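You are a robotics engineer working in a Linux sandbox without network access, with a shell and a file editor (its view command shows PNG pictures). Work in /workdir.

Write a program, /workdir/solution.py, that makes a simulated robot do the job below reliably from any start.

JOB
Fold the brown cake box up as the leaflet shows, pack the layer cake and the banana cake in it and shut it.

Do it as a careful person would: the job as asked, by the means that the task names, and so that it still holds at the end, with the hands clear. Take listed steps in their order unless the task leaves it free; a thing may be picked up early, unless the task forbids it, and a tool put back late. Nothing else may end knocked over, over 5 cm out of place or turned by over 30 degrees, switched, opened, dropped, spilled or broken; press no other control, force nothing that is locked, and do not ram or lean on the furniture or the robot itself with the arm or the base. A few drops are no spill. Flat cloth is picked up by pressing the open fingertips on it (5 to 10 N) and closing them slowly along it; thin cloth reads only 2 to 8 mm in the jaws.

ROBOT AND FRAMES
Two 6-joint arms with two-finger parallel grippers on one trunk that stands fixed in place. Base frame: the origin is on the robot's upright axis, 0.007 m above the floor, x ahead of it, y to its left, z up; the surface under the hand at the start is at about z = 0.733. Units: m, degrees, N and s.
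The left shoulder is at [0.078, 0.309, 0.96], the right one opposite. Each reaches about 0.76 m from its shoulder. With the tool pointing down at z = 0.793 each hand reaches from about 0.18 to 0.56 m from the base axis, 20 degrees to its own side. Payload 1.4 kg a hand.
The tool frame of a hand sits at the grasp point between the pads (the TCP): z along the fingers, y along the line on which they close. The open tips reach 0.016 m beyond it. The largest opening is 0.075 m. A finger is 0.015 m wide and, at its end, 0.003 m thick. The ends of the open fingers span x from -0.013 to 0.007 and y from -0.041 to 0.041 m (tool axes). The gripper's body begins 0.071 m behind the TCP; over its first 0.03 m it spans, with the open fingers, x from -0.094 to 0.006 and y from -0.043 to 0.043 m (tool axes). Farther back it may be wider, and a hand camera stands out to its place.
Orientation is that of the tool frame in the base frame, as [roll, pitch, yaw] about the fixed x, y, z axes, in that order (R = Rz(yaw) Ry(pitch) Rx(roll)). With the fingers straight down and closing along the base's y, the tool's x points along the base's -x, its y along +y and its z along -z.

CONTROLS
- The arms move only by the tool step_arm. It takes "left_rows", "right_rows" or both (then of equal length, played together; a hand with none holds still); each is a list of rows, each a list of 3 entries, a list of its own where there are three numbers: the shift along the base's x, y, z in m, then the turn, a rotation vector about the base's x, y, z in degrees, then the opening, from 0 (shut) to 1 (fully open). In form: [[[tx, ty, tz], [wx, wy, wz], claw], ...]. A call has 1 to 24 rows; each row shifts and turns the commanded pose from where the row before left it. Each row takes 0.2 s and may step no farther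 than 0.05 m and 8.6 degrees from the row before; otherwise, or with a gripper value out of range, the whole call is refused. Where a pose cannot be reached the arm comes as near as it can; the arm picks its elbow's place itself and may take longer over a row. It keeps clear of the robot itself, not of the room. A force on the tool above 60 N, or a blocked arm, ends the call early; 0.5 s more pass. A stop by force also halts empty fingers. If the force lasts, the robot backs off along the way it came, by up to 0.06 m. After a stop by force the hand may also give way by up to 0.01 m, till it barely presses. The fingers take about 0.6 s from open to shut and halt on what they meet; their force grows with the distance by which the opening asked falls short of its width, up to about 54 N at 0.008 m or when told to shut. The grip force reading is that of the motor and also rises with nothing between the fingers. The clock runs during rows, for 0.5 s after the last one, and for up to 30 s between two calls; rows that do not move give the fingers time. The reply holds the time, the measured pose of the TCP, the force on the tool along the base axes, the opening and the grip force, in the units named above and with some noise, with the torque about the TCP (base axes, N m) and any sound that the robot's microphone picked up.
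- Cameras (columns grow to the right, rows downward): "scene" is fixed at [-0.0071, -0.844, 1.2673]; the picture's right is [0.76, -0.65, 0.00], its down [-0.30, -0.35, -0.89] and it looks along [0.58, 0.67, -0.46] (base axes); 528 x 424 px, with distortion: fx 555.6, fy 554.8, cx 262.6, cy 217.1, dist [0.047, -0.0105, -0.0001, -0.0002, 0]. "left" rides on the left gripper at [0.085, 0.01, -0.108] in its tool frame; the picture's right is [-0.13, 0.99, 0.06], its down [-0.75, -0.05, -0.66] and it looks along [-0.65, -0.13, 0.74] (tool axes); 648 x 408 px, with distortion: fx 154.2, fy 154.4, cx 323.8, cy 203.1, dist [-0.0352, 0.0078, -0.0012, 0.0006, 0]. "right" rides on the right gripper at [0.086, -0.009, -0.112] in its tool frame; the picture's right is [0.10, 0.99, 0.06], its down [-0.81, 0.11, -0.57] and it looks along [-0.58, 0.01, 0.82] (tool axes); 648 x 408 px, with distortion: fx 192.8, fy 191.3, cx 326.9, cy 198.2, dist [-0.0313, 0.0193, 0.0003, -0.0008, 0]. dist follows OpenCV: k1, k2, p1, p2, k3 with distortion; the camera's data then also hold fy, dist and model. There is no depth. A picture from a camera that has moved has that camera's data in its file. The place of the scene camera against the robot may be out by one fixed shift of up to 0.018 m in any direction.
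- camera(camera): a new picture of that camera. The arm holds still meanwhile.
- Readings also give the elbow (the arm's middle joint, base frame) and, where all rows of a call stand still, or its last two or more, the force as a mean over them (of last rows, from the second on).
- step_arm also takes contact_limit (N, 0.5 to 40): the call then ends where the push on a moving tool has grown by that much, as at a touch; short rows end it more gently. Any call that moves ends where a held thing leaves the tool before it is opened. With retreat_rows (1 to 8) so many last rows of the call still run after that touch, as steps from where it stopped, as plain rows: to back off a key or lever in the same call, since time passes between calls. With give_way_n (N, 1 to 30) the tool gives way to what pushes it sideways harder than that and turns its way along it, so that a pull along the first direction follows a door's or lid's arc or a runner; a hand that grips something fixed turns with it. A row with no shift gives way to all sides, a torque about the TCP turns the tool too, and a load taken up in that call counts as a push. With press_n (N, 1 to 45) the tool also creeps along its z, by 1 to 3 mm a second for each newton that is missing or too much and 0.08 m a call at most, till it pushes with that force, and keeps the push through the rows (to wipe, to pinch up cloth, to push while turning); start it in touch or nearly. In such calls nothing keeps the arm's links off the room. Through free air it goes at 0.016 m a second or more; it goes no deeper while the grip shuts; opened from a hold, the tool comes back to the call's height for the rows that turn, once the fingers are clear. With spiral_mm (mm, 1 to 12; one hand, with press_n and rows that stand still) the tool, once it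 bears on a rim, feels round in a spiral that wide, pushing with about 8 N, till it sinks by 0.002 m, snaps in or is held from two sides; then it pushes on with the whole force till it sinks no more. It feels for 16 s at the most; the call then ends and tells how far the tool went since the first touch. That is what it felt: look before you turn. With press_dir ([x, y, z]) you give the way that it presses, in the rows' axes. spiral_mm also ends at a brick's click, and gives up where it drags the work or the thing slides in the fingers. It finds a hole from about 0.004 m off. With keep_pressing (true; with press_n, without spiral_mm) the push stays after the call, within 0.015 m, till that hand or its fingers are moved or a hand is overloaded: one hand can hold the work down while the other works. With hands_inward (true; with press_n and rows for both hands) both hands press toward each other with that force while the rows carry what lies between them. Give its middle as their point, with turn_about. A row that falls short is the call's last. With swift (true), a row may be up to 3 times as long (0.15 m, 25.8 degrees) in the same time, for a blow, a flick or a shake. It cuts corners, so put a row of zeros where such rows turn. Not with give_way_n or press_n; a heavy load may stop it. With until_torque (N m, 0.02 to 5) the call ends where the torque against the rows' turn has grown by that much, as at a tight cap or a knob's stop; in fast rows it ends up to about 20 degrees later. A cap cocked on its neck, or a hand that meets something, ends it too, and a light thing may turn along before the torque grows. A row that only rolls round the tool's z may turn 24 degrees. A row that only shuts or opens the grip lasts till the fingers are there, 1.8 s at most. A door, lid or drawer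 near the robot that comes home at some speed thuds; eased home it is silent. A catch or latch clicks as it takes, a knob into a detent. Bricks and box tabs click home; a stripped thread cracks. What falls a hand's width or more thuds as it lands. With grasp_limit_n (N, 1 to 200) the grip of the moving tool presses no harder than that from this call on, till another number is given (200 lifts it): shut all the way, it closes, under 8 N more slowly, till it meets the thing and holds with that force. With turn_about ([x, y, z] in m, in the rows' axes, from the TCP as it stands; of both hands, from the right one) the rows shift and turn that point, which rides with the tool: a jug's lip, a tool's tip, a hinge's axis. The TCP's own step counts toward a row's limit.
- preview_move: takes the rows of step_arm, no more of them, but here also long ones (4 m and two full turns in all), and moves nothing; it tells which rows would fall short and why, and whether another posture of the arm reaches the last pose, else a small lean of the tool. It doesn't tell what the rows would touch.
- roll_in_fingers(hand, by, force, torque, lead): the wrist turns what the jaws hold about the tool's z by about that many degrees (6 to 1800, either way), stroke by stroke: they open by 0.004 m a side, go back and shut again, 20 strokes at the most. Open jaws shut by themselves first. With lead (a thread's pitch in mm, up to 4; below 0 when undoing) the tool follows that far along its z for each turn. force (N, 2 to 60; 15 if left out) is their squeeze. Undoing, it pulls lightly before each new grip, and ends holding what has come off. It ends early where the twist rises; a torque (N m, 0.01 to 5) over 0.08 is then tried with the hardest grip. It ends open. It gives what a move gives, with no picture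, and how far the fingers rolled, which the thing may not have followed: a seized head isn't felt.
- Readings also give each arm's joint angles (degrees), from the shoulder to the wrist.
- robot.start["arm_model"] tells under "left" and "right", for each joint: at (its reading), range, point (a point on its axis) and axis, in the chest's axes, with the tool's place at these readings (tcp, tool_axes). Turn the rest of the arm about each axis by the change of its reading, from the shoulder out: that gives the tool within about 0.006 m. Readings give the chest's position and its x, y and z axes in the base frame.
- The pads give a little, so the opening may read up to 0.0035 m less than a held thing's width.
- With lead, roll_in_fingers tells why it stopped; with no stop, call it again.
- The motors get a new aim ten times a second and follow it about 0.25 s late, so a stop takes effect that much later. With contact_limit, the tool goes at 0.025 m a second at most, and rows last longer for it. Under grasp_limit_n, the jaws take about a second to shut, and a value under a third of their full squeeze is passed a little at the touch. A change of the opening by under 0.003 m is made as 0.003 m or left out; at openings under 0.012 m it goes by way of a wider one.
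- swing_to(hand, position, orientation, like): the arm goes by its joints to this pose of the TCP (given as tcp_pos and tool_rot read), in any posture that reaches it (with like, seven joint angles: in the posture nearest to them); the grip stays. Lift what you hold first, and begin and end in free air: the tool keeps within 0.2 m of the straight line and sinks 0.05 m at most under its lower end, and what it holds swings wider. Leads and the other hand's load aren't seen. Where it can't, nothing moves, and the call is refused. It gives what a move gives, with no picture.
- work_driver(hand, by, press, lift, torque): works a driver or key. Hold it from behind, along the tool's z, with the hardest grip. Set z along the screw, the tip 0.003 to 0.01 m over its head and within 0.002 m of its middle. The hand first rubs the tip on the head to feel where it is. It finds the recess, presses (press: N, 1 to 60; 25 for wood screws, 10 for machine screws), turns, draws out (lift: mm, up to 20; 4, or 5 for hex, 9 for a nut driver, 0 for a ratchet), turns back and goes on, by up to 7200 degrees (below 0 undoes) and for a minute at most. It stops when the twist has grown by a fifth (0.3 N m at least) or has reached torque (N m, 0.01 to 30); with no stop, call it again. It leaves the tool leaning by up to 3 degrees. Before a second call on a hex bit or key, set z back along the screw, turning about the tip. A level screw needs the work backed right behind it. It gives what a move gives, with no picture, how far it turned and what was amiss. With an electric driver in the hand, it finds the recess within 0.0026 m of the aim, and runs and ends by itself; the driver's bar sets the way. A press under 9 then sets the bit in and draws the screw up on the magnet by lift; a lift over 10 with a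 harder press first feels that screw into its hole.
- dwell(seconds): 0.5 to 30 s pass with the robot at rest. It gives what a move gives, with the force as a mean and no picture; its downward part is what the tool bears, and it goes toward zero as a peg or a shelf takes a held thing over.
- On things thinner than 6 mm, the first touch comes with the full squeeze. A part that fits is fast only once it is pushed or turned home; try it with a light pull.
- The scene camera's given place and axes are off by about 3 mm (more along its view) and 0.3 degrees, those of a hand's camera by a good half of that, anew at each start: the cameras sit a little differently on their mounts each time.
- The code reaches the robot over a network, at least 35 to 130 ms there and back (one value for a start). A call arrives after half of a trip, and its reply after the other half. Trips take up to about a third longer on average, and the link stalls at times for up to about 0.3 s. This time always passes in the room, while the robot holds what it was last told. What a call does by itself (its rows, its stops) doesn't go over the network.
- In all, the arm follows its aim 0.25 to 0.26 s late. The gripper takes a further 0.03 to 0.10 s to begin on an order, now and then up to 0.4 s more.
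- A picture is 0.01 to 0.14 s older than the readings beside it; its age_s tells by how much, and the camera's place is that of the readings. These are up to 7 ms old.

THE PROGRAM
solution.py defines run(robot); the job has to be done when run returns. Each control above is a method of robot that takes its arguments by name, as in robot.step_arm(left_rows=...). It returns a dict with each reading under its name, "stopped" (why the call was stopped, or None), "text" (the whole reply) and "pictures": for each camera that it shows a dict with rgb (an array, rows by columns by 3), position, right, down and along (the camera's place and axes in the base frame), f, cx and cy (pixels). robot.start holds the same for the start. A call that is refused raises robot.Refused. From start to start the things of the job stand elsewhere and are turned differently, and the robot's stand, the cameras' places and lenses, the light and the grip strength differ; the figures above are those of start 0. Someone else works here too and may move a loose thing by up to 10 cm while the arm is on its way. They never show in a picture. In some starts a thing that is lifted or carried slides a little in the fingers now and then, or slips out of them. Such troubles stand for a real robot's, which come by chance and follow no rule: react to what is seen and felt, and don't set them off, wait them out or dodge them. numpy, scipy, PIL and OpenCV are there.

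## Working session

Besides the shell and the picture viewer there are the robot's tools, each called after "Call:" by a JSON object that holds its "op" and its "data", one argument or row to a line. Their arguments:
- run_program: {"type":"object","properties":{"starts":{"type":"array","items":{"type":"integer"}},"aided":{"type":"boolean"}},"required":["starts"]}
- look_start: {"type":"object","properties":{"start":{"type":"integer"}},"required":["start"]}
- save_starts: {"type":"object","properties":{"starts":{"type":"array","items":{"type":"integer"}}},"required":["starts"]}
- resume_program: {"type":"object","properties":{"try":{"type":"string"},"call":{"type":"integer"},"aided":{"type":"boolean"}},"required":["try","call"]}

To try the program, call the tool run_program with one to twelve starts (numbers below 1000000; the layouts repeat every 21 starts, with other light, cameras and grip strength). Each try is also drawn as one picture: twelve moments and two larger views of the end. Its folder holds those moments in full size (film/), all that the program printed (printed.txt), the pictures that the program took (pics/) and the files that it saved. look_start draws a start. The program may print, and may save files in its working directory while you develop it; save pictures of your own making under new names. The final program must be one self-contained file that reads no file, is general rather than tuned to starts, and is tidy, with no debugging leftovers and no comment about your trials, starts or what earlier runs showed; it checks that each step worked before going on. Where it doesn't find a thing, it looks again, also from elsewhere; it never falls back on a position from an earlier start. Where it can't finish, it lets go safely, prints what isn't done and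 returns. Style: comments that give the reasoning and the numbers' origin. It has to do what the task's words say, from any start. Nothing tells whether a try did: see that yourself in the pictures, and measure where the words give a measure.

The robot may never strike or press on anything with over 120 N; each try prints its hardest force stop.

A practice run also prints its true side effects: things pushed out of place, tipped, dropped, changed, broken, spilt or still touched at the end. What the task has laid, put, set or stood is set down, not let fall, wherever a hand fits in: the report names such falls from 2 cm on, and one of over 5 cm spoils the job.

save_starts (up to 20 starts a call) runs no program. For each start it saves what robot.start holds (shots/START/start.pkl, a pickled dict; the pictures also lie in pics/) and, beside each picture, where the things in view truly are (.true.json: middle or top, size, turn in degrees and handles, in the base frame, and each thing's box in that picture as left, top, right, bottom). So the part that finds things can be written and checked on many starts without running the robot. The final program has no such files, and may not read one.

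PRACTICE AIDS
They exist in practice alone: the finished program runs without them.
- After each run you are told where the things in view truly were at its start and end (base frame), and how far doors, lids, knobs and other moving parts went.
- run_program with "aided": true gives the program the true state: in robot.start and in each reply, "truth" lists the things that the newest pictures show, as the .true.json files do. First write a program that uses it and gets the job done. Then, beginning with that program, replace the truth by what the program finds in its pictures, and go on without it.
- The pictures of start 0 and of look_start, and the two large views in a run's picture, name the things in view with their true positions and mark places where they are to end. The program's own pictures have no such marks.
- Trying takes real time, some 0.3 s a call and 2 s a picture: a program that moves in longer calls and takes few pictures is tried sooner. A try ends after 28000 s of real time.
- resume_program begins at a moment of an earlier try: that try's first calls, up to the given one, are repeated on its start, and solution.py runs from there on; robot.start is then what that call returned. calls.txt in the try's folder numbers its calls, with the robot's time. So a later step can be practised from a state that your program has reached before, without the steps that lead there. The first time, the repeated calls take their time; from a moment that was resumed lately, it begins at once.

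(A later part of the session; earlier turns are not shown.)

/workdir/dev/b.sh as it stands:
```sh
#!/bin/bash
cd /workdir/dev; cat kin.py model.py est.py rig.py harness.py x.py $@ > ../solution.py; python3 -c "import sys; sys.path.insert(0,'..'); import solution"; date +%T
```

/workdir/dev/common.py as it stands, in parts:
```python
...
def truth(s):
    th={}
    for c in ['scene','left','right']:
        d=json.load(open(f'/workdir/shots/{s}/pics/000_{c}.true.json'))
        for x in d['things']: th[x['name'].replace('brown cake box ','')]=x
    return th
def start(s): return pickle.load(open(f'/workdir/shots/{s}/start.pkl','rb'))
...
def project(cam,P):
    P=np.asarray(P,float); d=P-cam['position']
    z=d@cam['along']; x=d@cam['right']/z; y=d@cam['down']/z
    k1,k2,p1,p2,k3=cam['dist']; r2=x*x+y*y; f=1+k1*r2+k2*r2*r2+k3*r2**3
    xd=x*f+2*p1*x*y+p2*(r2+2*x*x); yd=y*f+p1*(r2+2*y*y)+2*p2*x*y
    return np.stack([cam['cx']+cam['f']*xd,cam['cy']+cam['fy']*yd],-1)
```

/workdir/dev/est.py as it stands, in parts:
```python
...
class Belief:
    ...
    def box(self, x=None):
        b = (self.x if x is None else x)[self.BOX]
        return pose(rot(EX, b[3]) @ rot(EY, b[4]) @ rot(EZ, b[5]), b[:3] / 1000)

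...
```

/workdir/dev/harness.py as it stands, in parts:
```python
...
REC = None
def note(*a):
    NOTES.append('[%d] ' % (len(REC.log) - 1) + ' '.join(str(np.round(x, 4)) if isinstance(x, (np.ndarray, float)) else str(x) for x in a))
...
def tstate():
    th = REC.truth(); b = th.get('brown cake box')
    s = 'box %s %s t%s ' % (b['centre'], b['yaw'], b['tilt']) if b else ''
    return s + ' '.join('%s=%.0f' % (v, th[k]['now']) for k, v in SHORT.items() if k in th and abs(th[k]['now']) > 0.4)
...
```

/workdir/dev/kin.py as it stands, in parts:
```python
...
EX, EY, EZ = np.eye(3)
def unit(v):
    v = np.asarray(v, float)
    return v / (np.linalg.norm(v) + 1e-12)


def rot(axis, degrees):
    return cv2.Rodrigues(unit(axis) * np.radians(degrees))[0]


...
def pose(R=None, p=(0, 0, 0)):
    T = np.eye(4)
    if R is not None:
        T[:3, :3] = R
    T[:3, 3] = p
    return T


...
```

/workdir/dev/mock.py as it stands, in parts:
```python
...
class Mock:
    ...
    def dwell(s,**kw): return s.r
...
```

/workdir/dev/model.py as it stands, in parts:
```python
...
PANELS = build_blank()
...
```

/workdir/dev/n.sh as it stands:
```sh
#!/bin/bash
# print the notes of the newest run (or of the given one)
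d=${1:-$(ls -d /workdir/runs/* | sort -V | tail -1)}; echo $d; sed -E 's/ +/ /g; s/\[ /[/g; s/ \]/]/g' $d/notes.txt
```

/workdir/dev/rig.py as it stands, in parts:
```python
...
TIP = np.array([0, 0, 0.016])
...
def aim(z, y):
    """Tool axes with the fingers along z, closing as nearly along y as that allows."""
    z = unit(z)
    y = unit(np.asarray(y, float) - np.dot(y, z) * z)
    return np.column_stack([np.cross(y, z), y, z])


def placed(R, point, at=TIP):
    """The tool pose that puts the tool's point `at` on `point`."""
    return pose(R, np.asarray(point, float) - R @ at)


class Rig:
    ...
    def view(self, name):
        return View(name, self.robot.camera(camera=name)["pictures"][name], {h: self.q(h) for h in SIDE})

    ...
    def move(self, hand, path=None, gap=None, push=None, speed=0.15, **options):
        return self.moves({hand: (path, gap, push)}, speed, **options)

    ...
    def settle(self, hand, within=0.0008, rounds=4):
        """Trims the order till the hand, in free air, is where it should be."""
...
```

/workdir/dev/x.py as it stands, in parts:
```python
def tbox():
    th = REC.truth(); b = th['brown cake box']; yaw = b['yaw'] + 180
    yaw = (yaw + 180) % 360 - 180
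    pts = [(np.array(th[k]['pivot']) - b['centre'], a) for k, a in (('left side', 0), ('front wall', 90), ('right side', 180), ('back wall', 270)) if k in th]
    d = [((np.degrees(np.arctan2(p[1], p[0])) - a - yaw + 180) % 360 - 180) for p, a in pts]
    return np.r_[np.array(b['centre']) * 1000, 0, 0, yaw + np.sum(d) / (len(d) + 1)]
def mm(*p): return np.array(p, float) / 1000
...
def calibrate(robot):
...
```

Call:
{"op": "run_program", "data": {
  "starts": [4],
  "aided": true
}}

```text
start 4: the program ran to its end; ended at 111 s after 88 calls; force stops 0; side effects: order box is still touched; picture: runs/011_start4/film.png
truly, at the start (base frame, m): brown cake box middle [0.497, -0.177, 0.749], turned 174.0 degrees; layer cake middle [0.594, 0.111, 0.763], turned -118.0 degrees; brown cake box inside top [0.497, -0.178, 0.75], turned 174.0 degrees; banana cake middle [0.424, 0.081, 0.763], turned 56.0 degrees; brown cake box right side middle [0.38, -0.165, 0.749], turned to 0.0 degrees (shut 90.0, open 0.0); brown cake box right back ear middle [0.369, -0.272, 0.749], turned to 0.0 degrees (shut 90.0, open 0.0); brown cake box right front ear middle [0.39, -0.058, 0.749], turned to -0.0 degrees (shut 90.0, open 0.0); brown cake box back wall middle [0.487, -0.284, 0.749], turned to -0.0 degrees (shut 90.0, open 0.0); brown cake box right lid wing middle [0.369, -0.38, 0.749], turned to 0.0 degrees (shut 90.0, open 0.0); brown cake box front wall middle [0.508, -0.069, 0.749], turned to -0.0 degrees (shut 90.0, open 0.0); brown cake box wall top middle [0.511, -0.039, 0.749], turned to -0.0 degrees (shut 90.0, open 0.0); brown cake box lid middle [0.477, -0.387, 0.749], turned to 0.0 degrees (shut 90.0, open 0.0); brown cake box inner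 wall middle [0.514, -0.01, 0.749], turned to -0.0 degrees (shut 90.0, open 0.0); brown cake box left side middle [0.615, -0.188, 0.749], turned to 0.0 degrees (shut 90.0, open 0.0); brown cake box left back ear middle [0.604, -0.295, 0.749], turned to 0.0 degrees (shut 90.0, open 0.0); brown cake box left front ear middle [0.625, -0.081, 0.749], turned to -0.0 degrees (shut 90.0, open 0.0)
truly, at the end (base frame, m): brown cake box middle [0.493, -0.197, 0.749], turned 174.0 degrees; layer cake middle [0.594, 0.111, 0.763], turned -118.0 degrees; brown cake box inside top [0.493, -0.199, 0.75], turned 174.0 degrees; banana cake middle [0.424, 0.081, 0.763], turned 56.0 degrees; brown cake box back wall middle [0.482, -0.305, 0.749], turned to 0.0 degrees (shut 90.0, open 0.0); brown cake box left back ear middle [0.599, -0.317, 0.749], turned to 0.1 degrees (shut 90.0, open 0.0); brown cake box left side middle [0.61, -0.21, 0.749], turned to 0.0 degrees (shut 90.0, open 0.0); brown cake box right back ear middle [0.364, -0.292, 0.75], turned to 0.0 degrees (shut 90.0, open 0.0); brown cake box right side middle [0.375, -0.185, 0.75], turned to 3.1 degrees (shut 90.0, open 0.0); brown cake box lid middle [0.471, -0.407, 0.749], turned to -0.0 degrees (shut 90.0, open 0.0); brown cake box front wall middle [0.504, -0.09, 0.749], turned to 0.1 degrees (shut 90.0, open 0.0); brown cake box left lid wing middle [0.577, -0.422, 0.749], turned to 0.0 degrees (shut 90.0, open 0.0); brown cake box right lid wing middle [0.363, -0.399, 0.749], turned to 0.0 degrees (shut 90.0, open 0.0); brown cake box wall top middle [0.507, -0.06, 0.749], turned to 0.0 degrees (shut 90.0, open 0.0); brown cake box left front ear middle [0.622, -0.103, 0.749], turned to 0.1 degrees (shut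 90.0, open 0.0); brown cake box right front ear middle [0.387, -0.078, 0.75], turned to 0.0 degrees (shut 90.0, open 0.0)
truly, parts that move: brown cake box right side turns from 90 (shut) to 0 (open) degrees: 0 at the start, 0 to 18.6 on the way, 3.1 at the end; brown cake box right back ear turns from 90 (shut) to 0 (open) degrees: 0 at the start, 0 to 0 on the way, 0 at the end; brown cake box right front ear turns from 90 (shut) to 0 (open) degrees: -0 at the start, -0 to -0 on the way, 0 at the end; brown cake box back wall turns from 90 (shut) to 0 (open) degrees: -0 at the start, -0 to 0.1 on the way, 0 at the end; brown cake box right lid wing turns from 90 (shut) to 0 (open) degrees: 0 at the start, 0 to 0 on the way, 0 at the end; brown cake box front wall turns from 90 (shut) to 0 (open) degrees: -0 at the start, -0 to 0.1 on the way, 0.1 at the end; brown cake box wall top turns from 90 (shut) to 0 (open) degrees: -0 at the start, -0 to -0 on the way, 0 at the end; brown cake box lid turns from 90 (shut) to 0 (open) degrees: 0 at the start, -0.1 to 0 on the way, -0 at the end
```

```bash
cd /workdir/dev; ./n.sh; cat harness.py; cat model.py; cat kin.py
```

```text
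/workdir/runs/011_start4
[27] 161/180 88/95 206/230 157/178 69/76 107/121 149/157 125/135 157/168 79/89 128/137 125/133
[27] box [499.7 -178.7 744.8 0. 0. -5.6] true [497. -177. 749. 0. 0. -5.7]
[35] down (-146.6 -20 1.3)0 (-148.6 -19 0.1)0 box [0.497, -0.177, 0.749] 174.0 t0 
[36] rock 0.1N r goal [-142 -20 18] is [-138.6 -19.5 17.1] w 56.1 box [0.5, -0.177, 0.749] 174.0 t0 RS=0
[40] away r goal [-106 -20 74] is [-107.2 -20.3 68.6] w 75.0 box [0.502, -0.178, 0.749] 174.0 t0 RS=0
[49] down (-147.5 -20 1.0)0 (-149.6 -20 0.1)0 box [0.501, -0.178, 0.749] 174.0 t0 RS=0
[50] shut 9.0N r goal [-145 -20 0] is [-146.1 -19.6 0.2] w 68.8 box [0.501, -0.178, 0.749] 174.0 t0 
[51] shut 6.3N r goal [-145 -20 0] is [-147.4 -19.7 0.] w 66.0 box [0.501, -0.178, 0.749] 174.0 t0 RS=0
[52] rock 5.6N r goal [-145 -20 3] is [-146.8 -21.4 1.4] w 65.8 box [0.501, -0.178, 0.749] 174.0 t0 RS=2
[53] rock 5.0N r goal [-144 -20 7] is [-145.8 -21.1 5.6] w 65.8 box [0.501, -0.178, 0.749] 174.0 t0 RS=7
[54] rock 0.1N r goal [-142 -20 18] is [-138.2 -20.6 14.8] w 48.0 box [0.498, -0.177, 0.749] 175.0 t0 
[58] away r goal [-104 -20 74] is [-105.9 -20.3 70.6] w 74.7 box [0.499, -0.179, 0.749] 174.0 t0 
[68] down (-146.2 -20 1.7)0 (-152.4 -20 -1.5)0 box [0.499, -0.179, 0.749] 174.0 t0 
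[69] rock 9.5N r goal [-142 -20 18] is [-139.6 -19.7 15.3] w 58.0 box [0.5, -0.179, 0.749] 174.0 t0 RS=19
[73] away r goal [-106 -20 74] is [-108.4 -23.6 70.5] w 75.0 box [0.504, -0.181, 0.749] 174.0 t0 RS=3
[80] drag4 r goal [0 -100 3] is [1.6 -88. 2.9] w 0.0 box [0.501, -0.204, 0.749] 174.0 t0 RS=3
[81] drag4 r goal [0 -60 3] is [0.2 -67. 2.5] w 0.0 box [0.502, -0.192, 0.749] 174.0 t0 RS=3
[82] drag4 r goal [-40 -60 3] is [-23.3 -61.1 3.6] w 0.0 box [0.481, -0.183, 0.749] 174.0 t0 RS=3
[83] drag4 r goal [0 -60 3] is [-11.4 -62.9 2.8] w 0.0 box [0.49, -0.184, 0.749] 174.0 t0 RS=3
[85] drag12 r goal [0 -100 3] is [-7.1 -78.8 1.7] w 0.0 box [0.493, -0.197, 0.749] 174.0 t0 RS=3
[86] drag12 r goal [0 -60 3] is [-8.2 -73.2 1.6] w 0.0 box [0.493, -0.197, 0.749] 174.0 t0 RS=3
[87] drag12 r goal [-40 -60 3] is [-10.2 -72.9 2.6] w 0.0 box [0.493, -0.197, 0.749] 174.0 t0 RS=3
[88] drag12 r goal [0 -60 3] is [-8.2 -75. 1.4] w 0.0 box [0.493, -0.197, 0.749] 174.0 t0 RS=3

import pickle, traceback, time
class Rec:
    """Development only: records every call and reply."""
    def __init__(self, robot):
        self.r = robot; self.start = robot.start; self.Refused = robot.Refused
        self.log = [('start', {}, robot.start)]
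        self.last = robot.start
    def __getattr__(self, name):
        def f(**kw):
            out = getattr(self.r, name)(**kw)
            self.log.append((name, kw, out)); self.last = out
            return out
        return f
    def truth(self):
        return {x['name'].replace('brown cake box ', ''): x for x in self.last.get('truth', [])}
NOTES = []
REC = None
def note(*a):
    NOTES.append('[%d] ' % (len(REC.log) - 1) + ' '.join(str(np.round(x, 4)) if isinstance(x, (np.ndarray, float)) else str(x) for x in a))
SHORT = {'right side': 'RS', 'left side': 'LS', 'right front ear': 'RFE', 'left front ear': 'LFE', 'right back ear': 'RBE', 'left back ear': 'LBE',
         'front wall': 'FW', 'wall top': 'WT', 'inner wall': 'IW', 'back wall': 'BW', 'lid': 'LID', 'right lid wing': 'RW', 'left lid wing': 'LW', 'lid flap': 'FL'}
def tstate():
    th = REC.truth(); b = th.get('brown cake box')
    s = 'box %s %s t%s ' % (b['centre'], b['yaw'], b['tilt']) if b else ''
    return s + ' '.join('%s=%.0f' % (v, th[k]['now']) for k, v in SHORT.items() if k in th and abs(th[k]['now']) > 0.4)
def run(robot):
    global REC
    REC = Rec(robot)
    np.set_printoptions(precision=4, suppress=True, linewidth=200)
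    try:
        main(REC)
    except Exception:
        import sys; e = sys.exc_info(); note('EXC', repr(e[1]), ' < '.join('%s:%d' % (f.name, f.lineno) for f in traceback.extract_tb(e[2])[:0:-1])); print(NOTES[-1])
    finally:
        pickle.dump(REC.log, open('log.pkl', 'wb'))
        open('notes.txt', 'w').write('\n'.join(NOTES) + '\n')


CARD = 0.003


def build_blank():
    """Each panel as (parent, a point of its crease, the crease's axis, outline), lying flat, in mm."""
    def both(half):
        return half + [(-u, v) for u, v in reversed(half)]
    panels = {
        "base": (None, (0, 0), EX, both([(91.4, -81.5), (91.4, 81.5)])),
        "front": ("base", (0, 81.5), EX, both([(92.7, 81.5), (92.7, 134.5)])),
        "top": ("front", (0, 134.5), EX, both([(89.3, 134.5), (89.3, 141.3)])),
        "inner": ("top", (0, 141.3), EX, both([(89, 141.3), (86.3, 193.2), (67.5, 193.2), (66, 196.3), (35.5, 196.3), (34, 193.2)])),
        "back": ("base", (0, -81.5), -EX, both([(92.7, -134.5), (92.7, -81.5)])),
        "lid": ("back", (0, -134.5), -EX, both([(87, -287.2), (87, -134.5)])),
        "flap": ("lid", (0, -287.2), -EX, both([(71, -333), (83, -287.2)])),
    }
    for s, name in ((-1, "near "), (1, "far ")):
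        ear = [(95, 78.3), (142.5, 78.3), (142.5, 119), (133.3, 139.3), (95, 139.3)]
        wing = [(87, -283), (132.2, -264.5), (132.2, -191.5), (120.5, -168.5), (105.5, -150.5), (87, -139.7)]
        panels[name + "side"] = ("base", (s * 91.4, 0), -s * EY, [(s * u, v) for u, v in ((91.4, -78.3), (144.8, -78.3), (144.8, 78.3), (91.4, 78.3))][::s])
        panels[name + "front ear"] = (name + "side", (0, 78.3), EX, [(s * u, v) for u, v in ear][::s])
        panels[name + "back ear"] = (name + "side", (0, -78.3), -EX, [(s * u, -v) for u, v in ear][::-s])
        panels[name + "wing"] = ("lid", (s * 87, 0), -s * EY, [(s * u, v) for u, v in wing][::s])
    return {name: (parent, np.array([*at, 0]) / 1000, axis, np.array([[u, v, 0] for u, v in outline]) / 1000)
            for name, (parent, at, axis, outline) in panels.items()}


PANELS = build_blank()
CREASES = [name for name in PANELS if name != "base"]


def panel_frames(angles):
    """For each panel, the move from its flat place to its folded one, in the box's frame."""
    frames = {"base": np.eye(4)}
    for name in CREASES:
        parent, at, axis, _ = PANELS[name]
        R = rot(axis, angles.get(name, 0.0))
        frames[name] = frames[parent] @ pose(R, at - R @ at)
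    return frames


def within(outline, points):
    """Which of the points (u, v) lie inside a panel's outline."""
    a, b = outline[:, None, :2], np.roll(outline, -1, 0)[:, None, :2]
    u, v = points[:, 0], points[:, 1]
    straddles = (a[..., 1] > v) != (b[..., 1] > v)
    cut = a[..., 0] + (v - a[..., 1]) * (b[..., 0] - a[..., 0]) / (b[..., 1] - a[..., 1] + 1e-12)
    return (straddles & (u < cut)).sum(0) % 2 == 1


def edge_marks(spacing=0.006):
    """Points along each panel's cut edges, with the edge's outward direction."""
    marks = {}
    for name, (_, _, _, outline) in PANELS.items():
        points, outward = [], []
        for a, b in zip(outline, np.roll(outline, -1, 0)):
            n = int(np.linalg.norm(b - a) / spacing)
            points += [a + (b - a) * (i + 0.5) / n for i in range(n)]
            outward += [np.cross(unit(b - a), EZ)] * n
        points, outward = np.array(points), np.array(outward)
        joined = np.any([within(p[3], points + 0.0005 * outward) for p in PANELS.values()], 0)
        marks[name] = points, outward, joined
    return marks


MARKS = edge_marks()
import numpy as np
import cv2
from scipy.spatial.transform import Rotation

EX, EY, EZ = np.eye(3)


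def unit(v):
    v = np.asarray(v, float)
    return v / (np.linalg.norm(v) + 1e-12)


def rot(axis, degrees):
    return cv2.Rodrigues(unit(axis) * np.radians(degrees))[0]


def rotvec(R):
    """Rotation vector of a matrix, in degrees."""
    return np.degrees(Rotation.from_matrix(R).as_rotvec())


def pose(R=None, p=(0, 0, 0)):
    T = np.eye(4)
    if R is not None:
        T[:3, :3] = R
    T[:3, 3] = p
    return T


def inv(T):
    return pose(T[:3, :3].T, -T[:3, :3].T @ T[:3, 3])


def apply(T, points):
    return np.asarray(points, float) @ T[:3, :3].T + T[:3, 3]


def blend(A, B, t):
    w = rotvec(B[:3, :3] @ A[:3, :3].T)
    return pose(rot(w, t * np.linalg.norm(w)) @ A[:3, :3], A[:3, 3] + t * (B[:3, 3] - A[:3, 3]))


SIDE = {"left": 1, "right": -1}
SHOULDER_OUT, UPPER, FORE, FORE_UP, WRIST = 0.02, 0.264, 0.245, 0.06, 0.074
TOOL = np.array([0.044, 0.0, 0.1663])
LOW = np.array([-148.0, -88, 14, -88, -88, -118])
HIGH = np.array([148.0, 118, 175, 88, 88, 118])


def foot(hand):
    return np.array([0.06, 0.3 * SIDE[hand], 0.96])


def joints(hand, reply):
    q = reply[hand + "_joint angles"]
    s = -SIDE[hand]
    return np.array([s * q[0], q[1], q[3], q[4], s * (q[5] - 90), s * q[6]])


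def chain(hand, q):
    """Tool pose, and a point and the direction of each joint's axis."""
    R1 = rot(EZ, q[0])
    R2 = R1 @ rot(EY, q[1])
    R3 = R2 @ rot(EY, q[2])
    R4 = R3 @ rot(EY, q[3])
    R5 = R4 @ rot(EX, q[4])
    R6 = R5 @ rot(EZ, q[5])
    p1 = foot(hand)
    p2 = p1 + R1[:, 0] * SHOULDER_OUT
    p3 = p2 + R2[:, 2] * UPPER
    p4 = p3 + R3[:, 2] * FORE - R3[:, 0] * FORE_UP
    p5 = p4 + R4[:, 2] * WRIST
    axes = np.array([EZ, R1[:, 1], R1[:, 1], R1[:, 1], R4[:, 0], R5[:, 2]])
    return pose(R6, p5 + R6 @ TOOL), np.array([p1, p2, p3, p4, p5, p5]), axes


def solve(hand, T):
    """Joint angles for a tool pose (elbow up, wrist unflipped) and how many degrees are left to the nearest stop."""
    R = T[:3, :3]
    w = T[:3, 3] - R @ TOOL - foot(hand)
    q1 = np.degrees(np.arctan2(w[1], w[0]))
    M = rot(EZ, -q1) @ R
    pitch = np.arctan2(M[0, 2], M[2, 2]) % (2 * np.pi)
    q5 = -np.degrees(np.arcsin(np.clip(M[1, 2], -1, 1)))
    q6 = np.degrees(np.arctan2(M[1, 0], M[1, 1]))
    r = np.hypot(w[0], w[1]) - SHOULDER_OUT - WRIST * np.sin(pitch)
    z = w[2] - WRIST * np.cos(pitch)
    fore = np.hypot(FORE, FORE_UP)
    c = (r * r + z * z - UPPER ** 2 - fore ** 2) / (2 * UPPER * fore)
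    bend = np.arccos(np.clip(c, -1, 1))
    q2 = np.arctan2(r, z) - np.arctan2(fore * np.sin(bend), UPPER + fore * np.cos(bend))
    q3 = bend + np.arctan2(FORE_UP, FORE)
    q = np.array([q1, *np.degrees([q2, q3, pitch - q2 - q3]), q5, q6])
    return q, min((q - LOW).min(), (HIGH - q).min()) - 100 * max(c - 1, 0)


def read_pose(hand, reply):
    return pose(Rotation.from_euler("xyz", reply[hand + "_tool_rot"], degrees=True).as_matrix(), reply[hand + "_tcp_pos"])
```

```bash
cd /workdir/dev; cat est.py; cat mock.py; cat pic.py; cat common.py
```

```text
def twist(x):
    """A small move from three shifts (mm) and three turns (degrees)."""
    return pose(cv2.Rodrigues(np.radians(x[3:6]))[0], np.asarray(x[:3]) / 1000)


def sample(image, px):
    return cv2.remap(image, px[..., 0].astype(np.float32), px[..., 1].astype(np.float32), cv2.INTER_LINEAR,
                     borderMode=cv2.BORDER_REPLICATE)


class View:
    """One picture, with its lens and the arms' joint angles at that moment."""

    def __init__(self, name, data, angles):
        self.name, self.data, self.q = name, data, angles
        U, _, V = np.linalg.svd(np.column_stack([data["right"], data["down"], data["along"]]))
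        self.read = pose(U @ V, data["position"])
        self.rgb = cv2.GaussianBlur(np.asarray(data["rgb"], np.float32), (0, 0), 0.6)
        self.size = np.array(self.rgb.shape[1::-1])
        self.hue = np.log((self.rgb[..., [0, 2]] + 8) / (self.rgb[..., [1]] + 8))
        self.card = self.dark = None
        self.slack = np.zeros(6)

    def project(self, P):
        d = self.data
        z = np.maximum(P[..., 2], 1e-3)
        x, y = P[..., 0] / z, P[..., 1] / z
        k1, k2, p1, p2, k3 = d.get("dist", np.zeros(5))
        r2 = np.minimum(x * x + y * y, 7.0)
        g = 1 + r2 * (k1 + r2 * (k2 + r2 * k3))
        return np.stack([d["cx"] + d["f"] * (x * g + 2 * p1 * x * y + p2 * (r2 + 2 * x * x)),
                         d["cy"] + d.get("fy", d["f"]) * (y * g + p1 * (r2 + 2 * y * y) + 2 * p2 * x * y)], -1)

    def shows(self, P, border=4):
        px = self.project(P)
        return ((px > border) & (px < self.size - 1 - border)).all(-1) & (np.hypot(P[..., 0], P[..., 1]) < 2.3 * (P[..., 2] - 0.01))

    def learn_card(self, px):
        """Learns the card's colour in this picture from pixels that should show card."""
        hue, red = sample(self.hue, px[None])[0], sample(self.rgb, px[None])[0, :, 0]
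        good = (hue[:, 0] - hue[:, 1] > 0.2) & (red > 70)
        if good.sum() < 10:
            return False
        tone, level = np.median(hue[good], 0), np.median(red[good])
        self.card = (np.exp(-0.5 * (((self.hue - tone) / [0.07, 0.12]) ** 2).sum(-1) ** 1.5) * (self.rgb[..., 0] > 0.45 * level)).astype(np.float32)
        dark = (self.rgb.max(-1) < 0.45 * level).astype(np.uint8)
        self.dark = cv2.dilate(cv2.erode(dark, np.ones((4, 4))), np.ones((9, 9))).astype(np.float32)
        return True


FACES = {name: (lambda g: g[within(p[3], g)])(np.mgrid[-0.15:0.15:0.012, -0.34:0.2:0.012, 0:1].reshape(3, -1).T)
         for name, p in PANELS.items()}


class Belief:
    """What is known of the arms' and cameras' errors and of the box: a Kalman filter, in mm and degrees."""
    ARM = {"left": slice(0, 22), "right": slice(22, 44)}
    SCENE, BOX, FOLDS = slice(44, 50), slice(50, 56), slice(56, 56 + len(CREASES))
    SLACK = 0.15

    def __init__(self):
        arm = [2, 2, 2, 2.5, 2.5, 2.5] + [5, 5, 5, 1, 1, 1] + [2, 2, 3.5, 0.2, 0.2, 0.2] + [0.5, 0.5, 0.7, 0.4]
        sigma = arm * 2 + [10, 10, 10, 0.3, 0.3, 0.3] + [30, 30, 15, 0.01, 0.01, 5] + [0.01] * len(CREASES)
        self.x, self.cov = np.zeros(len(sigma)), np.diag(np.square(sigma))

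    def box(self, x=None):
        b = (self.x if x is None else x)[self.BOX]
        return pose(rot(EX, b[3]) @ rot(EY, b[4]) @ rot(EZ, b[5]), b[:3] / 1000)

    def folds(self, x=None):
        return dict(zip(CREASES, (self.x if x is None else x)[self.FOLDS]))

    def correction(self, hand, q, x=None, slack=0.0):
        """The move from where the hand is read to where it is."""
        e = (self.x if x is None else x)[self.ARM[hand]]
        lean = np.sin(np.radians([q[1], q[1] + q[2], q[1] + q[2] + q[3], q[4]]))
        at = pose(None, foot(hand))
        true = chain(hand, q + e[:6] + np.r_[0, e[18:] * lean, 0] + slack)[0]
        return at @ twist(e[6:12]) @ inv(at) @ true @ inv(chain(hand, q)[0])

    def camera(self, view, x=None, slack=None):
        x = self.x if x is None else x
        if view.name == "scene":
            return view.read @ twist(x[self.SCENE])
        slack = view.slack if slack is None else slack
        return self.correction(view.name, view.q[view.name], x, slack) @ view.read @ twist(x[self.ARM[view.name]][12:18])

    def camera_slopes(self, view, x):
        """How points in the camera's frame shift and turn with each state and with each joint's slack."""
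        n = len(x)
        part = self.SCENE if view.name == "scene" else self.ARM[view.name]
        C, slopes = self.camera(view, x), np.zeros((6, n + 6))
        for i in [*range(part.start, part.stop), *range(n, n + 6)]:
            y = np.r_[x, view.slack]
            y[i] += 0.01
            D = inv(self.camera(view, y[:n], y[n:])) @ C
            slopes[:, i] = np.r_[D[:3, 3], D[2, 1], D[0, 2], D[1, 0]] / 0.01
        return slopes

    def edges(self, view, x, reach):
        """Looks across each visible edge of the model for the card's edge; gives the misses (px) and their slopes."""
        B, C = self.box(x), self.camera(view, x)
        T = inv(C) @ B
        P = np.vstack([m[0][~m[2]] for m in MARKS.values()]); O = np.vstack([m[1][~m[2]] for m in MARKS.values()])
        k = ~np.any([within(p[3], P + 0.006 * O) for p in PANELS.values()], 0); P = P[k] + [0, 0, CARD / 2]; O = O[k]
        k = view.shows(apply(T, P)); P, O = P[k], O[k]
        if len(P) < 10:
            return np.zeros(0), np.zeros((0, len(x) + 6))
        Pc = apply(T, P); px = view.project(Pc)
        t = view.project(apply(T, P + 1e-4 * np.cross(EZ, O))) - px; o = view.project(apply(T, P + 1e-4 * O)) - px
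        n = np.stack([t[:, 1], -t[:, 0]], 1); n /= np.linalg.norm(n, axis=1)[:, None] + 1e-12; n *= np.sign((n * o).sum(1))[:, None]
        d = np.arange(-reach - 3, reach + 3.1, 0.5); pts = px[:, None] + d[None, :, None] * n[:, None]
        l = sample(view.card, pts); col = sample(view.rgb, pts); dk = sample(view.dark, pts)[:, 6:-6]
        step = l[:, 1:-11] * (1 - l[:, 11:-1]); gr = np.linalg.norm(col[:, 5:-7] - col[:, 7:-5], axis=-1)
        sc = step * gr ** (0.3 if reach > 6 else 1) * (dk < 0.5); j = np.clip(sc.argmax(1), 1, sc.shape[1] - 2); i = np.arange(len(j))
        a, b, c = gr[i, j - 1], gr[i, j], gr[i, j + 1]
        r = d[6:-6][j] + 0.5 * np.clip(0.5 * (a - c) / np.minimum(a - 2 * b + c, -1e-3), -1, 1); ok = (step[i, j] > 0.3) & (sc[i, j] > 0)
        G = np.stack([((view.project(Pc + 1e-5 * e) - px) * n).sum(1) / 1e-5 for e in np.eye(3)], 1)
        J = np.hstack([G, np.cross(Pc, G)]) @ view.slopes
        Gw = G @ C[:3, :3].T
        J[:, self.BOX] = np.hstack([Gw / 1000, np.radians(np.cross(P @ B[:3, :3].T, Gw))])
        return r[ok], J[ok]

    def update(self, views, reaches=(25, 25, 16, 10, 6, 4, 3, 3)):
        n, x = len(self.x), self.x.copy()
        usable = []
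        for view in views:
            frames = panel_frames(self.folds())
            P = apply(inv(self.camera(view)) @ self.box(), np.vstack([apply(frames[k], FACES[k]) for k in PANELS]))
            P = P[view.shows(P)]
            if len(P) > 10 and view.learn_card(view.project(P)):
                view.slopes = self.camera_slopes(view, x)
                usable.append(view)
        views = usable
        prior = np.eye(n + 6 * len(views)) / self.SLACK ** 2
        prior[:n, :n] = np.linalg.inv(self.cov)
        y = np.zeros(len(prior))
        for reach in reaches:
            misses, slopes = [np.zeros(0)], [np.zeros((0, len(y)))]
            for k, view in enumerate(views):
                r, J = self.edges(view, x, reach)
                wide = np.zeros((len(r), len(y)))
                wide[:, :n], wide[:, n + 6 * k:n + 6 * k + 6] = J[:, :n], J[:, n:]
                misses.append(r)
                slopes.append(wide)
            J = np.vstack(slopes)
            r = np.concatenate(misses) + J @ y
            for it in range(6):
                w = 1 / (1 + ((r - J @ y) / max(0.7, reach / (1.5 + it))) ** 2) ** 2 / max(1.0, reach / 4) ** 2
                A = J.T @ (J * w[:, None]) + prior
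                y = np.linalg.solve(A, J.T @ (w * r))
            x = self.x + y[:n]
            for k, view in enumerate(views):
                view.slack = y[n + 6 * k:n + 6 * k + 6]
        good = np.abs(r - J @ y) < 1.0
        if good.sum() > 30 and good.mean() > 0.6:
            self.x, self.cov = x, np.linalg.inv(A)[:n, :n]
        return good.sum(), len(good)
"""Kinematics-only stand-in for the robot, to catch unreachable poses and typos before a real try."""
import sys,os; sys.path.insert(0,'/workdir'); sys.path.insert(0,'/workdir/dev')
from common import *
import solution as S
class Mock:
    class Refused(Exception): pass
    def __init__(s,n):
        s.start=start(n); s.start['truth']=list(truth(n).values()); s.T={h:S.read_pose(h,s.start) for h in S.SIDE}; s.r=dict(s.start); s.r['text']=''
    def step_arm(s,**kw):
        r=dict(s.r)
        for h in S.SIDE:
            for t,w,g in kw.get(h+'_rows',[]):
                s.T[h]=S.pose(S.rot(w,np.linalg.norm(w))@s.T[h][:3,:3],s.T[h][:3,3]+t); r[h+'_grip_width']=g*0.075
            q=S.solve(h,s.T[h])[0]; k=-S.SIDE[h]
            r[h+'_joint angles']=[k*q[0],q[1],0,q[2],q[3],90+k*q[4],k*q[5]]; r[h+'_tcp_pos']=s.T[h][:3,3]
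            r[h+'_tool_rot']=S.Rotation.from_matrix(s.T[h][:3,:3]).as_euler('xyz',degrees=True)
        s.r=r; return r
    def dwell(s,**kw): return s.r
    def camera(s,camera):
        p=dict(s.start['pictures'][camera]); p['rgb']=p['rgb']*0
        return {'pictures':{camera:p},'truth':s.start['truth'],'text':'','stopped':None}
os.chdir('/tmp'); S.run(Mock(int(sys.argv[1]))); print('mock done',len(S.REC.log))
"""pic.py RUN name[:x0,y0,x1,y1] ... : montage of a run's pictures (hand pictures upright) to /tmp/a.png"""
import sys,glob,cv2,numpy as np
d=sorted(glob.glob('/workdir/runs/%s*'%(sys.argv[1] if sys.argv[1]!='.' else '')),key=lambda s:int(s.split('/')[-1].split('_')[0]))[-1]
ims=[]
import pickle; log=pickle.load(open(d+'/log.pkl','rb'))
for a in sys.argv[2:]:
    n,*c=a.split(':')
    if n[0]=='f': f='film'; im=cv2.imread(glob.glob(d+'/film/%s_*.png'%n[1:])[0])
    else:
        i=int(n.rstrip('lrs')); want=n[-1] if n[-1] in 'lrs' else 'lrs'
        while not [k for k in log[i][2]['pictures'] if k[0] in want]: i+=1
        f=[k for k in log[i][2]['pictures'] if k[0] in want][0]; im=log[i][2]['pictures'][f]['rgb'][...,::-1]; n='%d %s'%(i,f)
    if 'left' in f or 'right' in f: im=im[::-1,::-1]
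    if c: x0,y0,x1,y1=map(int,c[0].split(',')); im=im[y0:y1,x0:x1]
    s=min(600/im.shape[1],430/im.shape[0]); im=cv2.resize(im,None,fx=s,fy=s,interpolation=cv2.INTER_CUBIC)
    cv2.putText(im,n,(4,16),0,0.55,(0,255,255),2); ims.append(im)
H=max(i.shape[0] for i in ims); W=max(i.shape[1] for i in ims); nc=min(len(ims),2 if len(ims)<=4 else 3)
out=np.zeros((H*((len(ims)+nc-1)//nc),W*nc,3),np.uint8)
for k,i in enumerate(ims): out[k//nc*H:k//nc*H+i.shape[0],k%nc*W:k%nc*W+i.shape[1]]=i
cv2.imwrite('/tmp/a.png',out)
import json,pickle,numpy as np
def truth(s):
    th={}
    for c in ['scene','left','right']:
        d=json.load(open(f'/workdir/shots/{s}/pics/000_{c}.true.json'))
        for x in d['things']: th[x['name'].replace('brown cake box ','')]=x
    return th
def start(s): return pickle.load(open(f'/workdir/shots/{s}/start.pkl','rb'))
def boxframe(th):
    c=np.array(th['brown cake box']['centre'])
    v=np.array(th['front wall']['centre'])-np.array(th['lid']['centre']); v[2]=0; v/=np.linalg.norm(v)
    u=np.array([v[1],-v[0],0]); return c,np.array([u,v,[0,0,1]]).T
import cv2
def project(cam,P):
    P=np.asarray(P,float); d=P-cam['position']
    z=d@cam['along']; x=d@cam['right']/z; y=d@cam['down']/z
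    k1,k2,p1,p2,k3=cam['dist']; r2=x*x+y*y; f=1+k1*r2+k2*r2*r2+k3*r2**3
    xd=x*f+2*p1*x*y+p2*(r2+2*x*x); yd=y*f+p1*(r2+2*y*y)+2*p2*x*y
    return np.stack([cam['cx']+cam['f']*xd,cam['cy']+cam['fy']*yd],-1)
```

```bash
cd /workdir/dev; cat > top.py <<'E'
from common import *
import sys
def top(s,N=300,x0=0.1,x1=1.0,y0=-0.75,y1=0.6):
    st=start(s); th=truth(s); z=th['brown cake box']['centre'][2]
    k=N/(y1-y0); H=int((x1-x0)*k)
    X,Y=np.meshgrid(x1-np.arange(H)/k,y1-np.arange(N)/k,indexing='ij'); P=np.stack([X,Y,X*0+z],-1)
    out=np.zeros((H,N,3),np.uint8)
    for c in ('left','right','scene'):
        cam=st['pictures'][c]; px=project(cam,P).astype(np.float32); d=P-cam['position']; zz=d@cam['along']
        h,w=cam['rgb'].shape[:2]
        ok=(zz>0.4*np.linalg.norm(d,axis=-1))&(px[...,0]>0)&(px[...,0]<w-1)&(px[...,1]>0)&(px[...,1]<h-1)
        im=cv2.remap(cam['rgb'],px[...,0],px[...,1],cv2.INTER_LINEAR); out[ok]=im[ok]
    out=out[...,::-1].copy()
    for x in (0.3,0.4,0.5): cv2.line(out,(0,int((x1-x)*k)),(N,int((x1-x)*k)),(255,0,0) if x!=0.4 else (0,0,255),1)
    for y in (-0.3,0,0.3): cv2.line(out,(int((y1-y)*k),H-12),(int((y1-y)*k),H),(0,255,255),2)
    cv2.putText(out,str(s),(4,16),0,0.55,(0,255,255),2)
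    return out
ims=[top(s) for s in range(21)]+[top(s) for s in (21,22,23,24)]
cv2.imwrite('/tmp/a.png',np.vstack([np.hstack(ims[i:i+5]) for i in range(0,25,5)]))
E
python3 top.py
```

```text
(no output)
```

View /tmp/a.png

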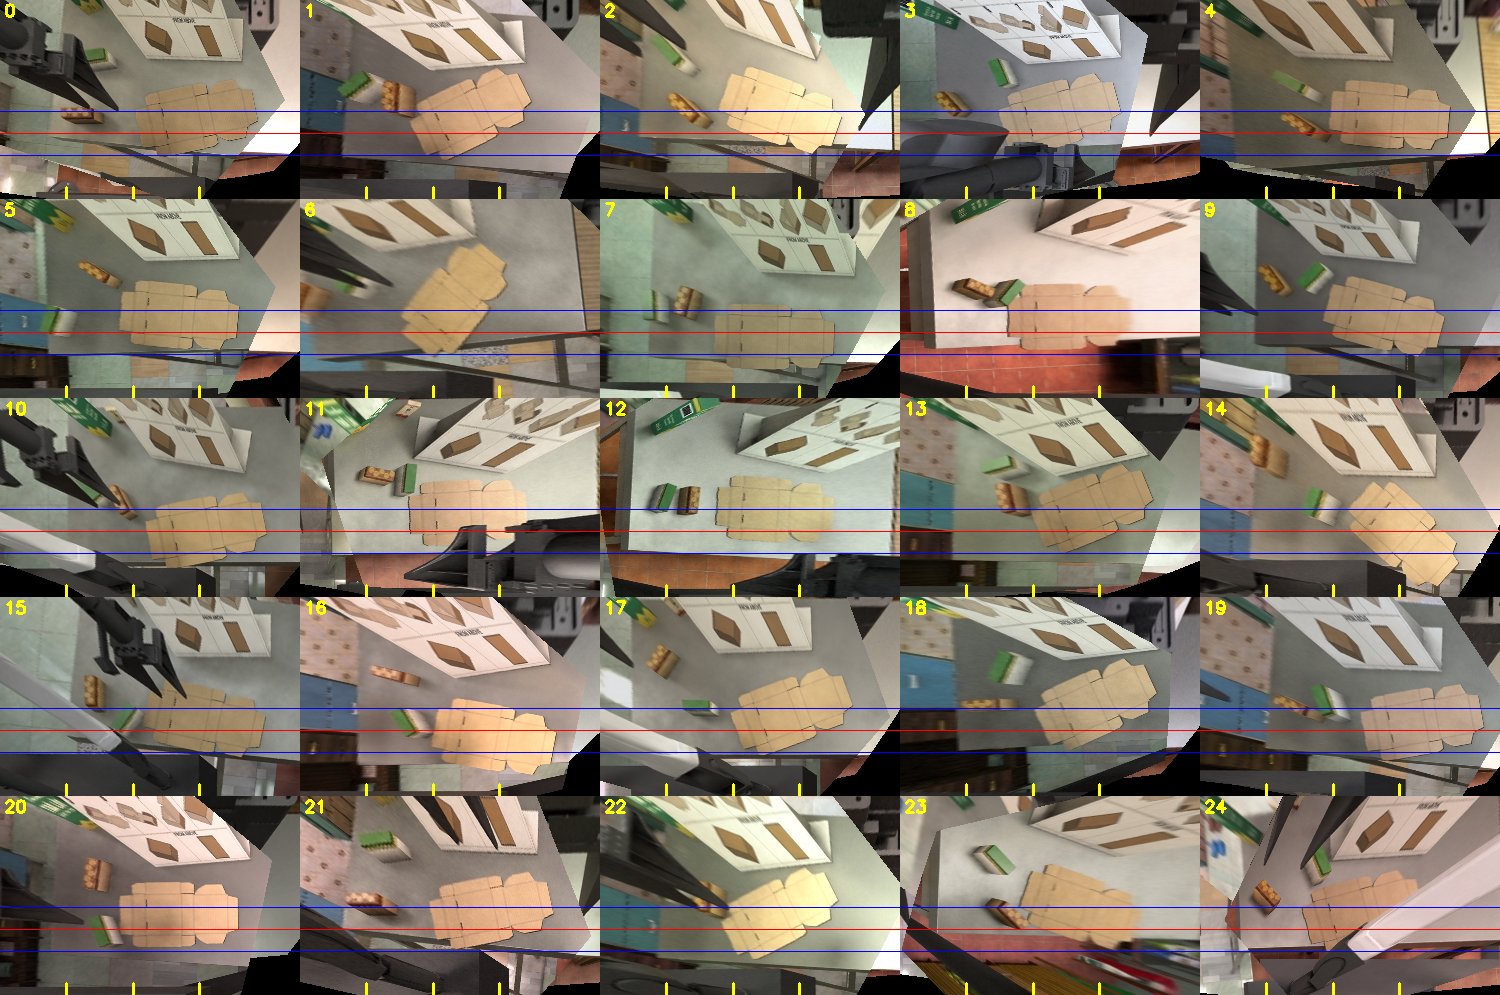

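```bash
cd /workdir/dev; cat >> x.py <<'E'

TK = {'near side':'right side','far side':'left side','near front ear':'right front ear','far front ear':'left front ear','near back ear':'right back ear','far back ear':'left back ear',
      'front':'front wall','top':'wall top','inner':'inner wall','back':'back wall','lid':'lid','near wing':'right lid wing','far wing':'left lid wing','flap':'lid flap'}
Z3 = np.zeros(3)
sind = lambda a: np.sin(np.radians(a)); cosd = lambda a: np.cos(np.radians(a))
def tnow(k):
    th = REC.truth(); return th[TK[k]]['now'] if TK[k] in th else np.nan
def sync(rig):
    if 'brown cake box' not in REC.truth(): rig.view('scene')
    if not hasattr(rig, 'off'): rig.off = rig.belief.x[rig.belief.BOX] - tbox()
    rig.belief.x[rig.belief.BOX] = tbox() + rig.off
    if MOCK and hasattr(rig, 'want'): rig.belief.x[rig.belief.BOX][[0, 1, 5]] = rig.want
    rig.B = rig.belief.box()
MOCK = False
def drag(rig, h, x, y, yaw, rounds=3):
    out = []
    for i in range(rounds):
        sync(rig); b = rig.belief.x[rig.belief.BOX]; out.append(str(np.round(b[[0, 1, 5]], 1)))
        if np.hypot(b[0] - x, b[1] - y) < 6 and abs(b[5] - yaw) < 3: break
        G = placed(aim([0, 0, -1], [0, 1, 0]), mm(0, -62, 2)); up = pose(None, mm(0, 0, 30))
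        B1 = pose(rot(EZ, yaw), mm(x, y, b[2]))
        rig.move(h, up @ rig.B @ G, 0.075); rig.move(h, [rig.B @ G] * 2, push=[Z3, -3 * EZ], speed=0.06)
        d = (B1 @ G - rig.B @ G)[:3, 3]
        rig.move(h, pose(None, 0.008 * unit(d)) @ B1 @ G, speed=0.06)
        rig.move(h, up @ B1 @ G, push=Z3); rig.want = (x, y, yaw)
    note('drag', *out)
def crease(rig, name, along):
    """Frame on a flat-lying crease: x outward, z up."""
    _, at, axis, _ = PANELS[name]
    return rig.B @ pose(np.column_stack([np.cross(EZ, axis), -axis, EZ]), at + np.abs(axis) * along / 1000)
E
sed -i 's/^os.chdir/S.MOCK=True; os.chdir/' mock.py
cat > e5.py <<'E'
def raise_flap(rig, h, name, along, L, s, mode, overs, rock=26):
    sync(rig); C = crease(rig, name, along); out = []
    keys = [name] + (['inner'] if name == 'top' else [])
    def log(t): out.append('%s:%s(w%.0f,%.0fN)' % (t, '/'.join('%.0f' % tnow(k) for k in keys), rig.reply[h + '_grip_width'] * 1000, rig.reply[h + '_grip_force']))
    def T(th, o, z, at): return C @ placed(aim([sind(th), 0, -cosd(th)], [s, 0, 0]), mm(o, 0, z), at)
    outer = lambda g, up=0: mm(0, s * g / 2, 16 - up); inner = lambda g: mm(0, -s * g / 2, 16)
    rig.move(h, T(-2.3, L + 3, 70, outer(75)), 0.075); rig.move(h, T(-2.3, L + 3, 6, outer(75)), speed=0.08); rig.settle(h); rig.view(h)
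    rig.contact[h] = inner(50)
    rig.move(h, [T(-2.3, L + 3, 0, outer(75))] * 2, push=[Z3, -25 * EZ]); rig.contact[h] = inner(68)
    if mode == 'force':
        d = 75 - L - 5
        rig.move(h, T(-2.3, -d + 2, 3, inner(69)), 0, grasp_limit_n=12); log('shut')
        g = max(rig.reply[h + '_grip_width'] * 1000, 55)
        for th in (8, 16, rock):
            rig.move(h, T(th, L - g, 3, inner(g))); log('rock')
        g = rig.reply[h + '_grip_width'] * 1000; rig.gap[h] = g / 1000
    else:
        P = [(0, 18), (0, 15), (2, 12.5), (6, 10), (13, 8), (21, 6), (29, 4.5), (rock * 1.35, 3)]
        path, gaps = [], []
        for phi, d in P:
            d = d + 53.4 - L if L < 53.4 else d * (75 - L) / 21.6
            e = np.array([L * cosd(phi) + d, L * sind(phi) - 3]); g = np.linalg.norm(e)
            path.append(T(np.degrees(np.arctan2(e[1], e[0])), -d, 3, inner(g))); gaps.append(g / 1000)
        rig.move(h, path, gaps); log('rock')
    rig.move(h, push=-3 * EZ, gap=max(rig.gap[h], 0.05) + 0.001, grasp_limit_n=200); rig.contact[h] = TIP
    rig.move(h, T(0, L + 5, 6, outer(75)), 0.075, Z3); log('free')
    if tnow(name) < 8 and not MOCK:
        rig.move(h, T(0, L + 5, 70, outer(75))); note(name, *out, tstate()); return
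    sync(rig); C = crease(rig, name, along)
    H = 15; fork = lambda phi: max(H / np.tan(np.radians(phi)) + 3 / sind(phi), 3)
    for part in ((22, 30, 38), (46, 54, 62), (70, 80, 90)):
        rig.move(h, [T(0, L * cosd(p) + 1.5 * sind(p), L * sind(p), outer(fork(p), H + p / 15)) for p in part], [fork(p) / 1000 for p in part], speed=0.06); log('fork')
    up = lambda th: T(th, -(L - 28) * sind(th), (L - 28) * cosd(th), TIP)
    for over in overs:
        rig.move(h, up(0), 0.03); rig.move(h, gap=0.001)
        rig.move(h, [up(t) for t in np.linspace(0, over, 4)], push=-2 * EZ); log('over%d' % over)
        rig.move(h, up(over / 2), 0.05, Z3); log('rest')
    rig.move(h, T(0, 0, 80, TIP)); note(name, *out, tstate())
def main(robot):
    rig = calibrate(robot); sync(rig)
    rig.move('left', pose(np.diag([-1., 1, -1]), [0.3, 0.35, 0.9]))
    drag(rig, 'right', 470, -180, 0)
    raise_flap(rig, 'right', 'near side', 0, 53.4, 1, 'force', (0, 15, 25))
    raise_flap(rig, 'right', 'near wing', -228, 45.2, -1, 'pos', (0, 15, 25))
    drag(rig, 'right', 400, -160, 0)
    raise_flap(rig, 'right', 'far side', -30, 53.4, 1, 'pos', (0, 15, 25))
    raise_flap(rig, 'right', 'far wing', -228, 45.2, 1, 'force', (0, 20, 40, 55))
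    raise_flap(rig, 'right', 'flap', 0, 45.8, -1, 'force', (0, 20, 40))
    robot.dwell(seconds=30); rig.view('scene'); note(tstate())
E
./b.sh e5.py; python3 mock.py 4; cat /tmp/notes.txt | cut -c1-200
```

```text
08:28:13
mock done 167
[1] !! None ['']
[2] !! None ['']
[4] !! None ['']
[6] !! None ['']
[8] !! None ['']
[10] !! None ['']
[12] !! None ['']
[14] !! None ['']
[15] !! None ['']
[17] !! None ['']
[19] !! None ['']
[21] !! None ['']
[23] !! None ['']
[25] !! None ['']
[27] !! None ['']
[27] 0/0 0/0 0/0 0/0 0/0 0/0 0/0 0/0 0/0 0/0 0/0 0/0
[27] box [ 496.2 -178.8  747.5    0.     0.    -5.5] true [ 497.  -177.   749.     0.     0.    -5.7]
[28] !! None ['']
[29] !! None ['']
[30] !! None ['']
[31] !! None ['']
[32] !! None ['']
[32] drag [ 496.2 -178.8   -5.5] [ 470. -180.    0.]
[33] !! None ['']
[34] !! None ['']
[36] !! None ['']
[37] !! None ['']
[38] !! None ['']
[39] !! None ['']
[40] !! None ['']
[41] !! None ['']
[42] !! None ['']
[43] !! None ['']
[44] !! None ['']
[45] !! None ['']
[46] !! None ['']
[47] !! None ['']
[48] !! None ['']
[49] !! None ['']
[50] !! None ['']
[51] !! None ['']
[52] !! None ['']
[53] !! None ['']
[54] !! None ['']
[55] !! None ['']
[56] !! None ['']
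[57] !! None ['']
[58] !! None ['']
[58] near side shut:0(w0,0N) rock:0(w0,0N) rock:0(w0,0N) rock:0(w0,0N) free:0(w75,0N) fork:0(w24,0N) fork:0(w11,0N) fork:0(w3,0N) over0:0(w1,0N) rest:0(w50,0N) over15:0(w1,0N) rest:0(w50,0N) over25:0(
[59] !! None ['']
[60] !! None ['']
[62] !! None ['']
[63] !! None ['']
[64] !! None ['']
[65] !! None ['']
[66] !! None ['']
[67] !! None ['']
[68] !! None ['']
[69] !! None ['']
[70] !! None ['']
[71] !! None ['']
[72] !! None ['']
[73] !! None ['']
[74] !! None ['']
[75] !! None ['']
[76] !! None ['']
[77] !! None ['']
[78] !! None ['']
[79] !! None ['']
[80] !! None ['']
[81] !! None ['']
[81] near wing rock:0(w53,0N) free:0(w75,0N) fork:0(w24,0N) fork:0(w11,0N) fork:0(w3,0N) over0:0(w1,0N) rest:0(w50,0N) over15:0(w1,0N) rest:0(w50,0N) over25:0(w1,0N) rest:0(w50,0N) box [0.497, -0.177,
[82] !! None ['']
[83] !! None ['']
[84] !! None ['']
[85] !! None ['']
[85] drag [ 470. -180.    0.] [ 400. -160.    0.]
[86] !! None ['']
[87] !! None ['']
[89] !! None ['']
[90] !! None ['']
[91] !! None ['']
[92] !! None ['']
[93] !! None ['']
[94] !! None ['']
[95] !! None ['']
[96] !! None ['']
[97] !! None ['']
[98] !! None ['']
[99] !! None ['']
[100] !! None ['']
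[101] !! None ['']
[102] !! None ['']
[103] !! None ['']
[104] !! None ['']
[105] !! None ['']
[106] !! None ['']
[107] !! None ['']
[108] !! None ['']
[108] far side rock:0(w54,0N) free:0(w75,0N) fork:0(w24,0N) fork:0(w11,0N) fork:0(w3,0N) over0:0(w1,0N) rest:0(w50,0N) over15:0(w1,0N) rest:0(w50,0N) over25:0(w1,0N) rest:0(w50,0N) box [0.497, -0.177,
[109] !! None ['']
[110] !! None ['']
[112] !! None ['']
[113] !! None ['']
[114] !! None ['']
[115] !! None ['']
[116] !! None ['']
[117] !! None ['']
[118] !! None ['']
[119] !! None ['']
[120] !! None ['']
[121] !! None ['']
[122] !! None ['']
[123] !! None ['']
[124] !! None ['']
[125] !! None ['']
[126] !! None ['']
[127] !! None ['']
[128] !! None ['']
[129] !! None ['']
[130] !! None ['']
[131] !! None ['']
[132] !! None ['']
[133] !! None ['']
[134] !! None ['']
[135] !! None ['']
[136] !! None ['']
[137] !! None ['']
[138] !! None ['']
[138] far wing shut:nan(w0,0N) rock:nan(w0,0N) rock:nan(w0,0N) rock:nan(w0,0N) free:nan(w75,0N) fork:nan(w24,0N) fork:nan(w11,0N) fork:nan(w3,0N) over0:nan(w1,0N) rest:nan(w50,0N) over20:nan(w1,0N) re
[139] !! None ['']
[140] !! None ['']
[142] !! None ['']
[143] !! None ['']
[144] !! None ['']
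[145] !! None ['']
[146] !! None ['']
[147] !! None ['']
[148] !! None ['']
[149] !! None ['']
[150] !! None ['']
[151] !! None ['']
[152] !! None ['']
[153] !! None ['']
[154] !! None ['']
[155] !! None ['']
[156] !! None ['']
[157] !! None ['']
[158] !! None ['']
[159] !! None ['']
[160] !! None ['']
[161] !! None ['']
[162] !! None ['']
[163] !! None ['']
[164] !! None ['']
[164] flap shut:nan(w0,0N) rock:nan(w0,0N) rock:nan(w0,0N) rock:nan(w0,0N) free:nan(w75,0N) fork:nan(w24,0N) fork:nan(w11,0N) fork:nan(w3,0N) over0:nan(w1,0N) rest:nan(w50,0N) over20:nan(w1,0N) rest:n
[166] box [0.497, -0.177, 0.749] 174.0 t0 
```

```bash
cd /workdir/dev; sed -i "s/s.r\['text'\]=''/s.r['text']='time_s'/" mock.py
```

```text
(no output)
```

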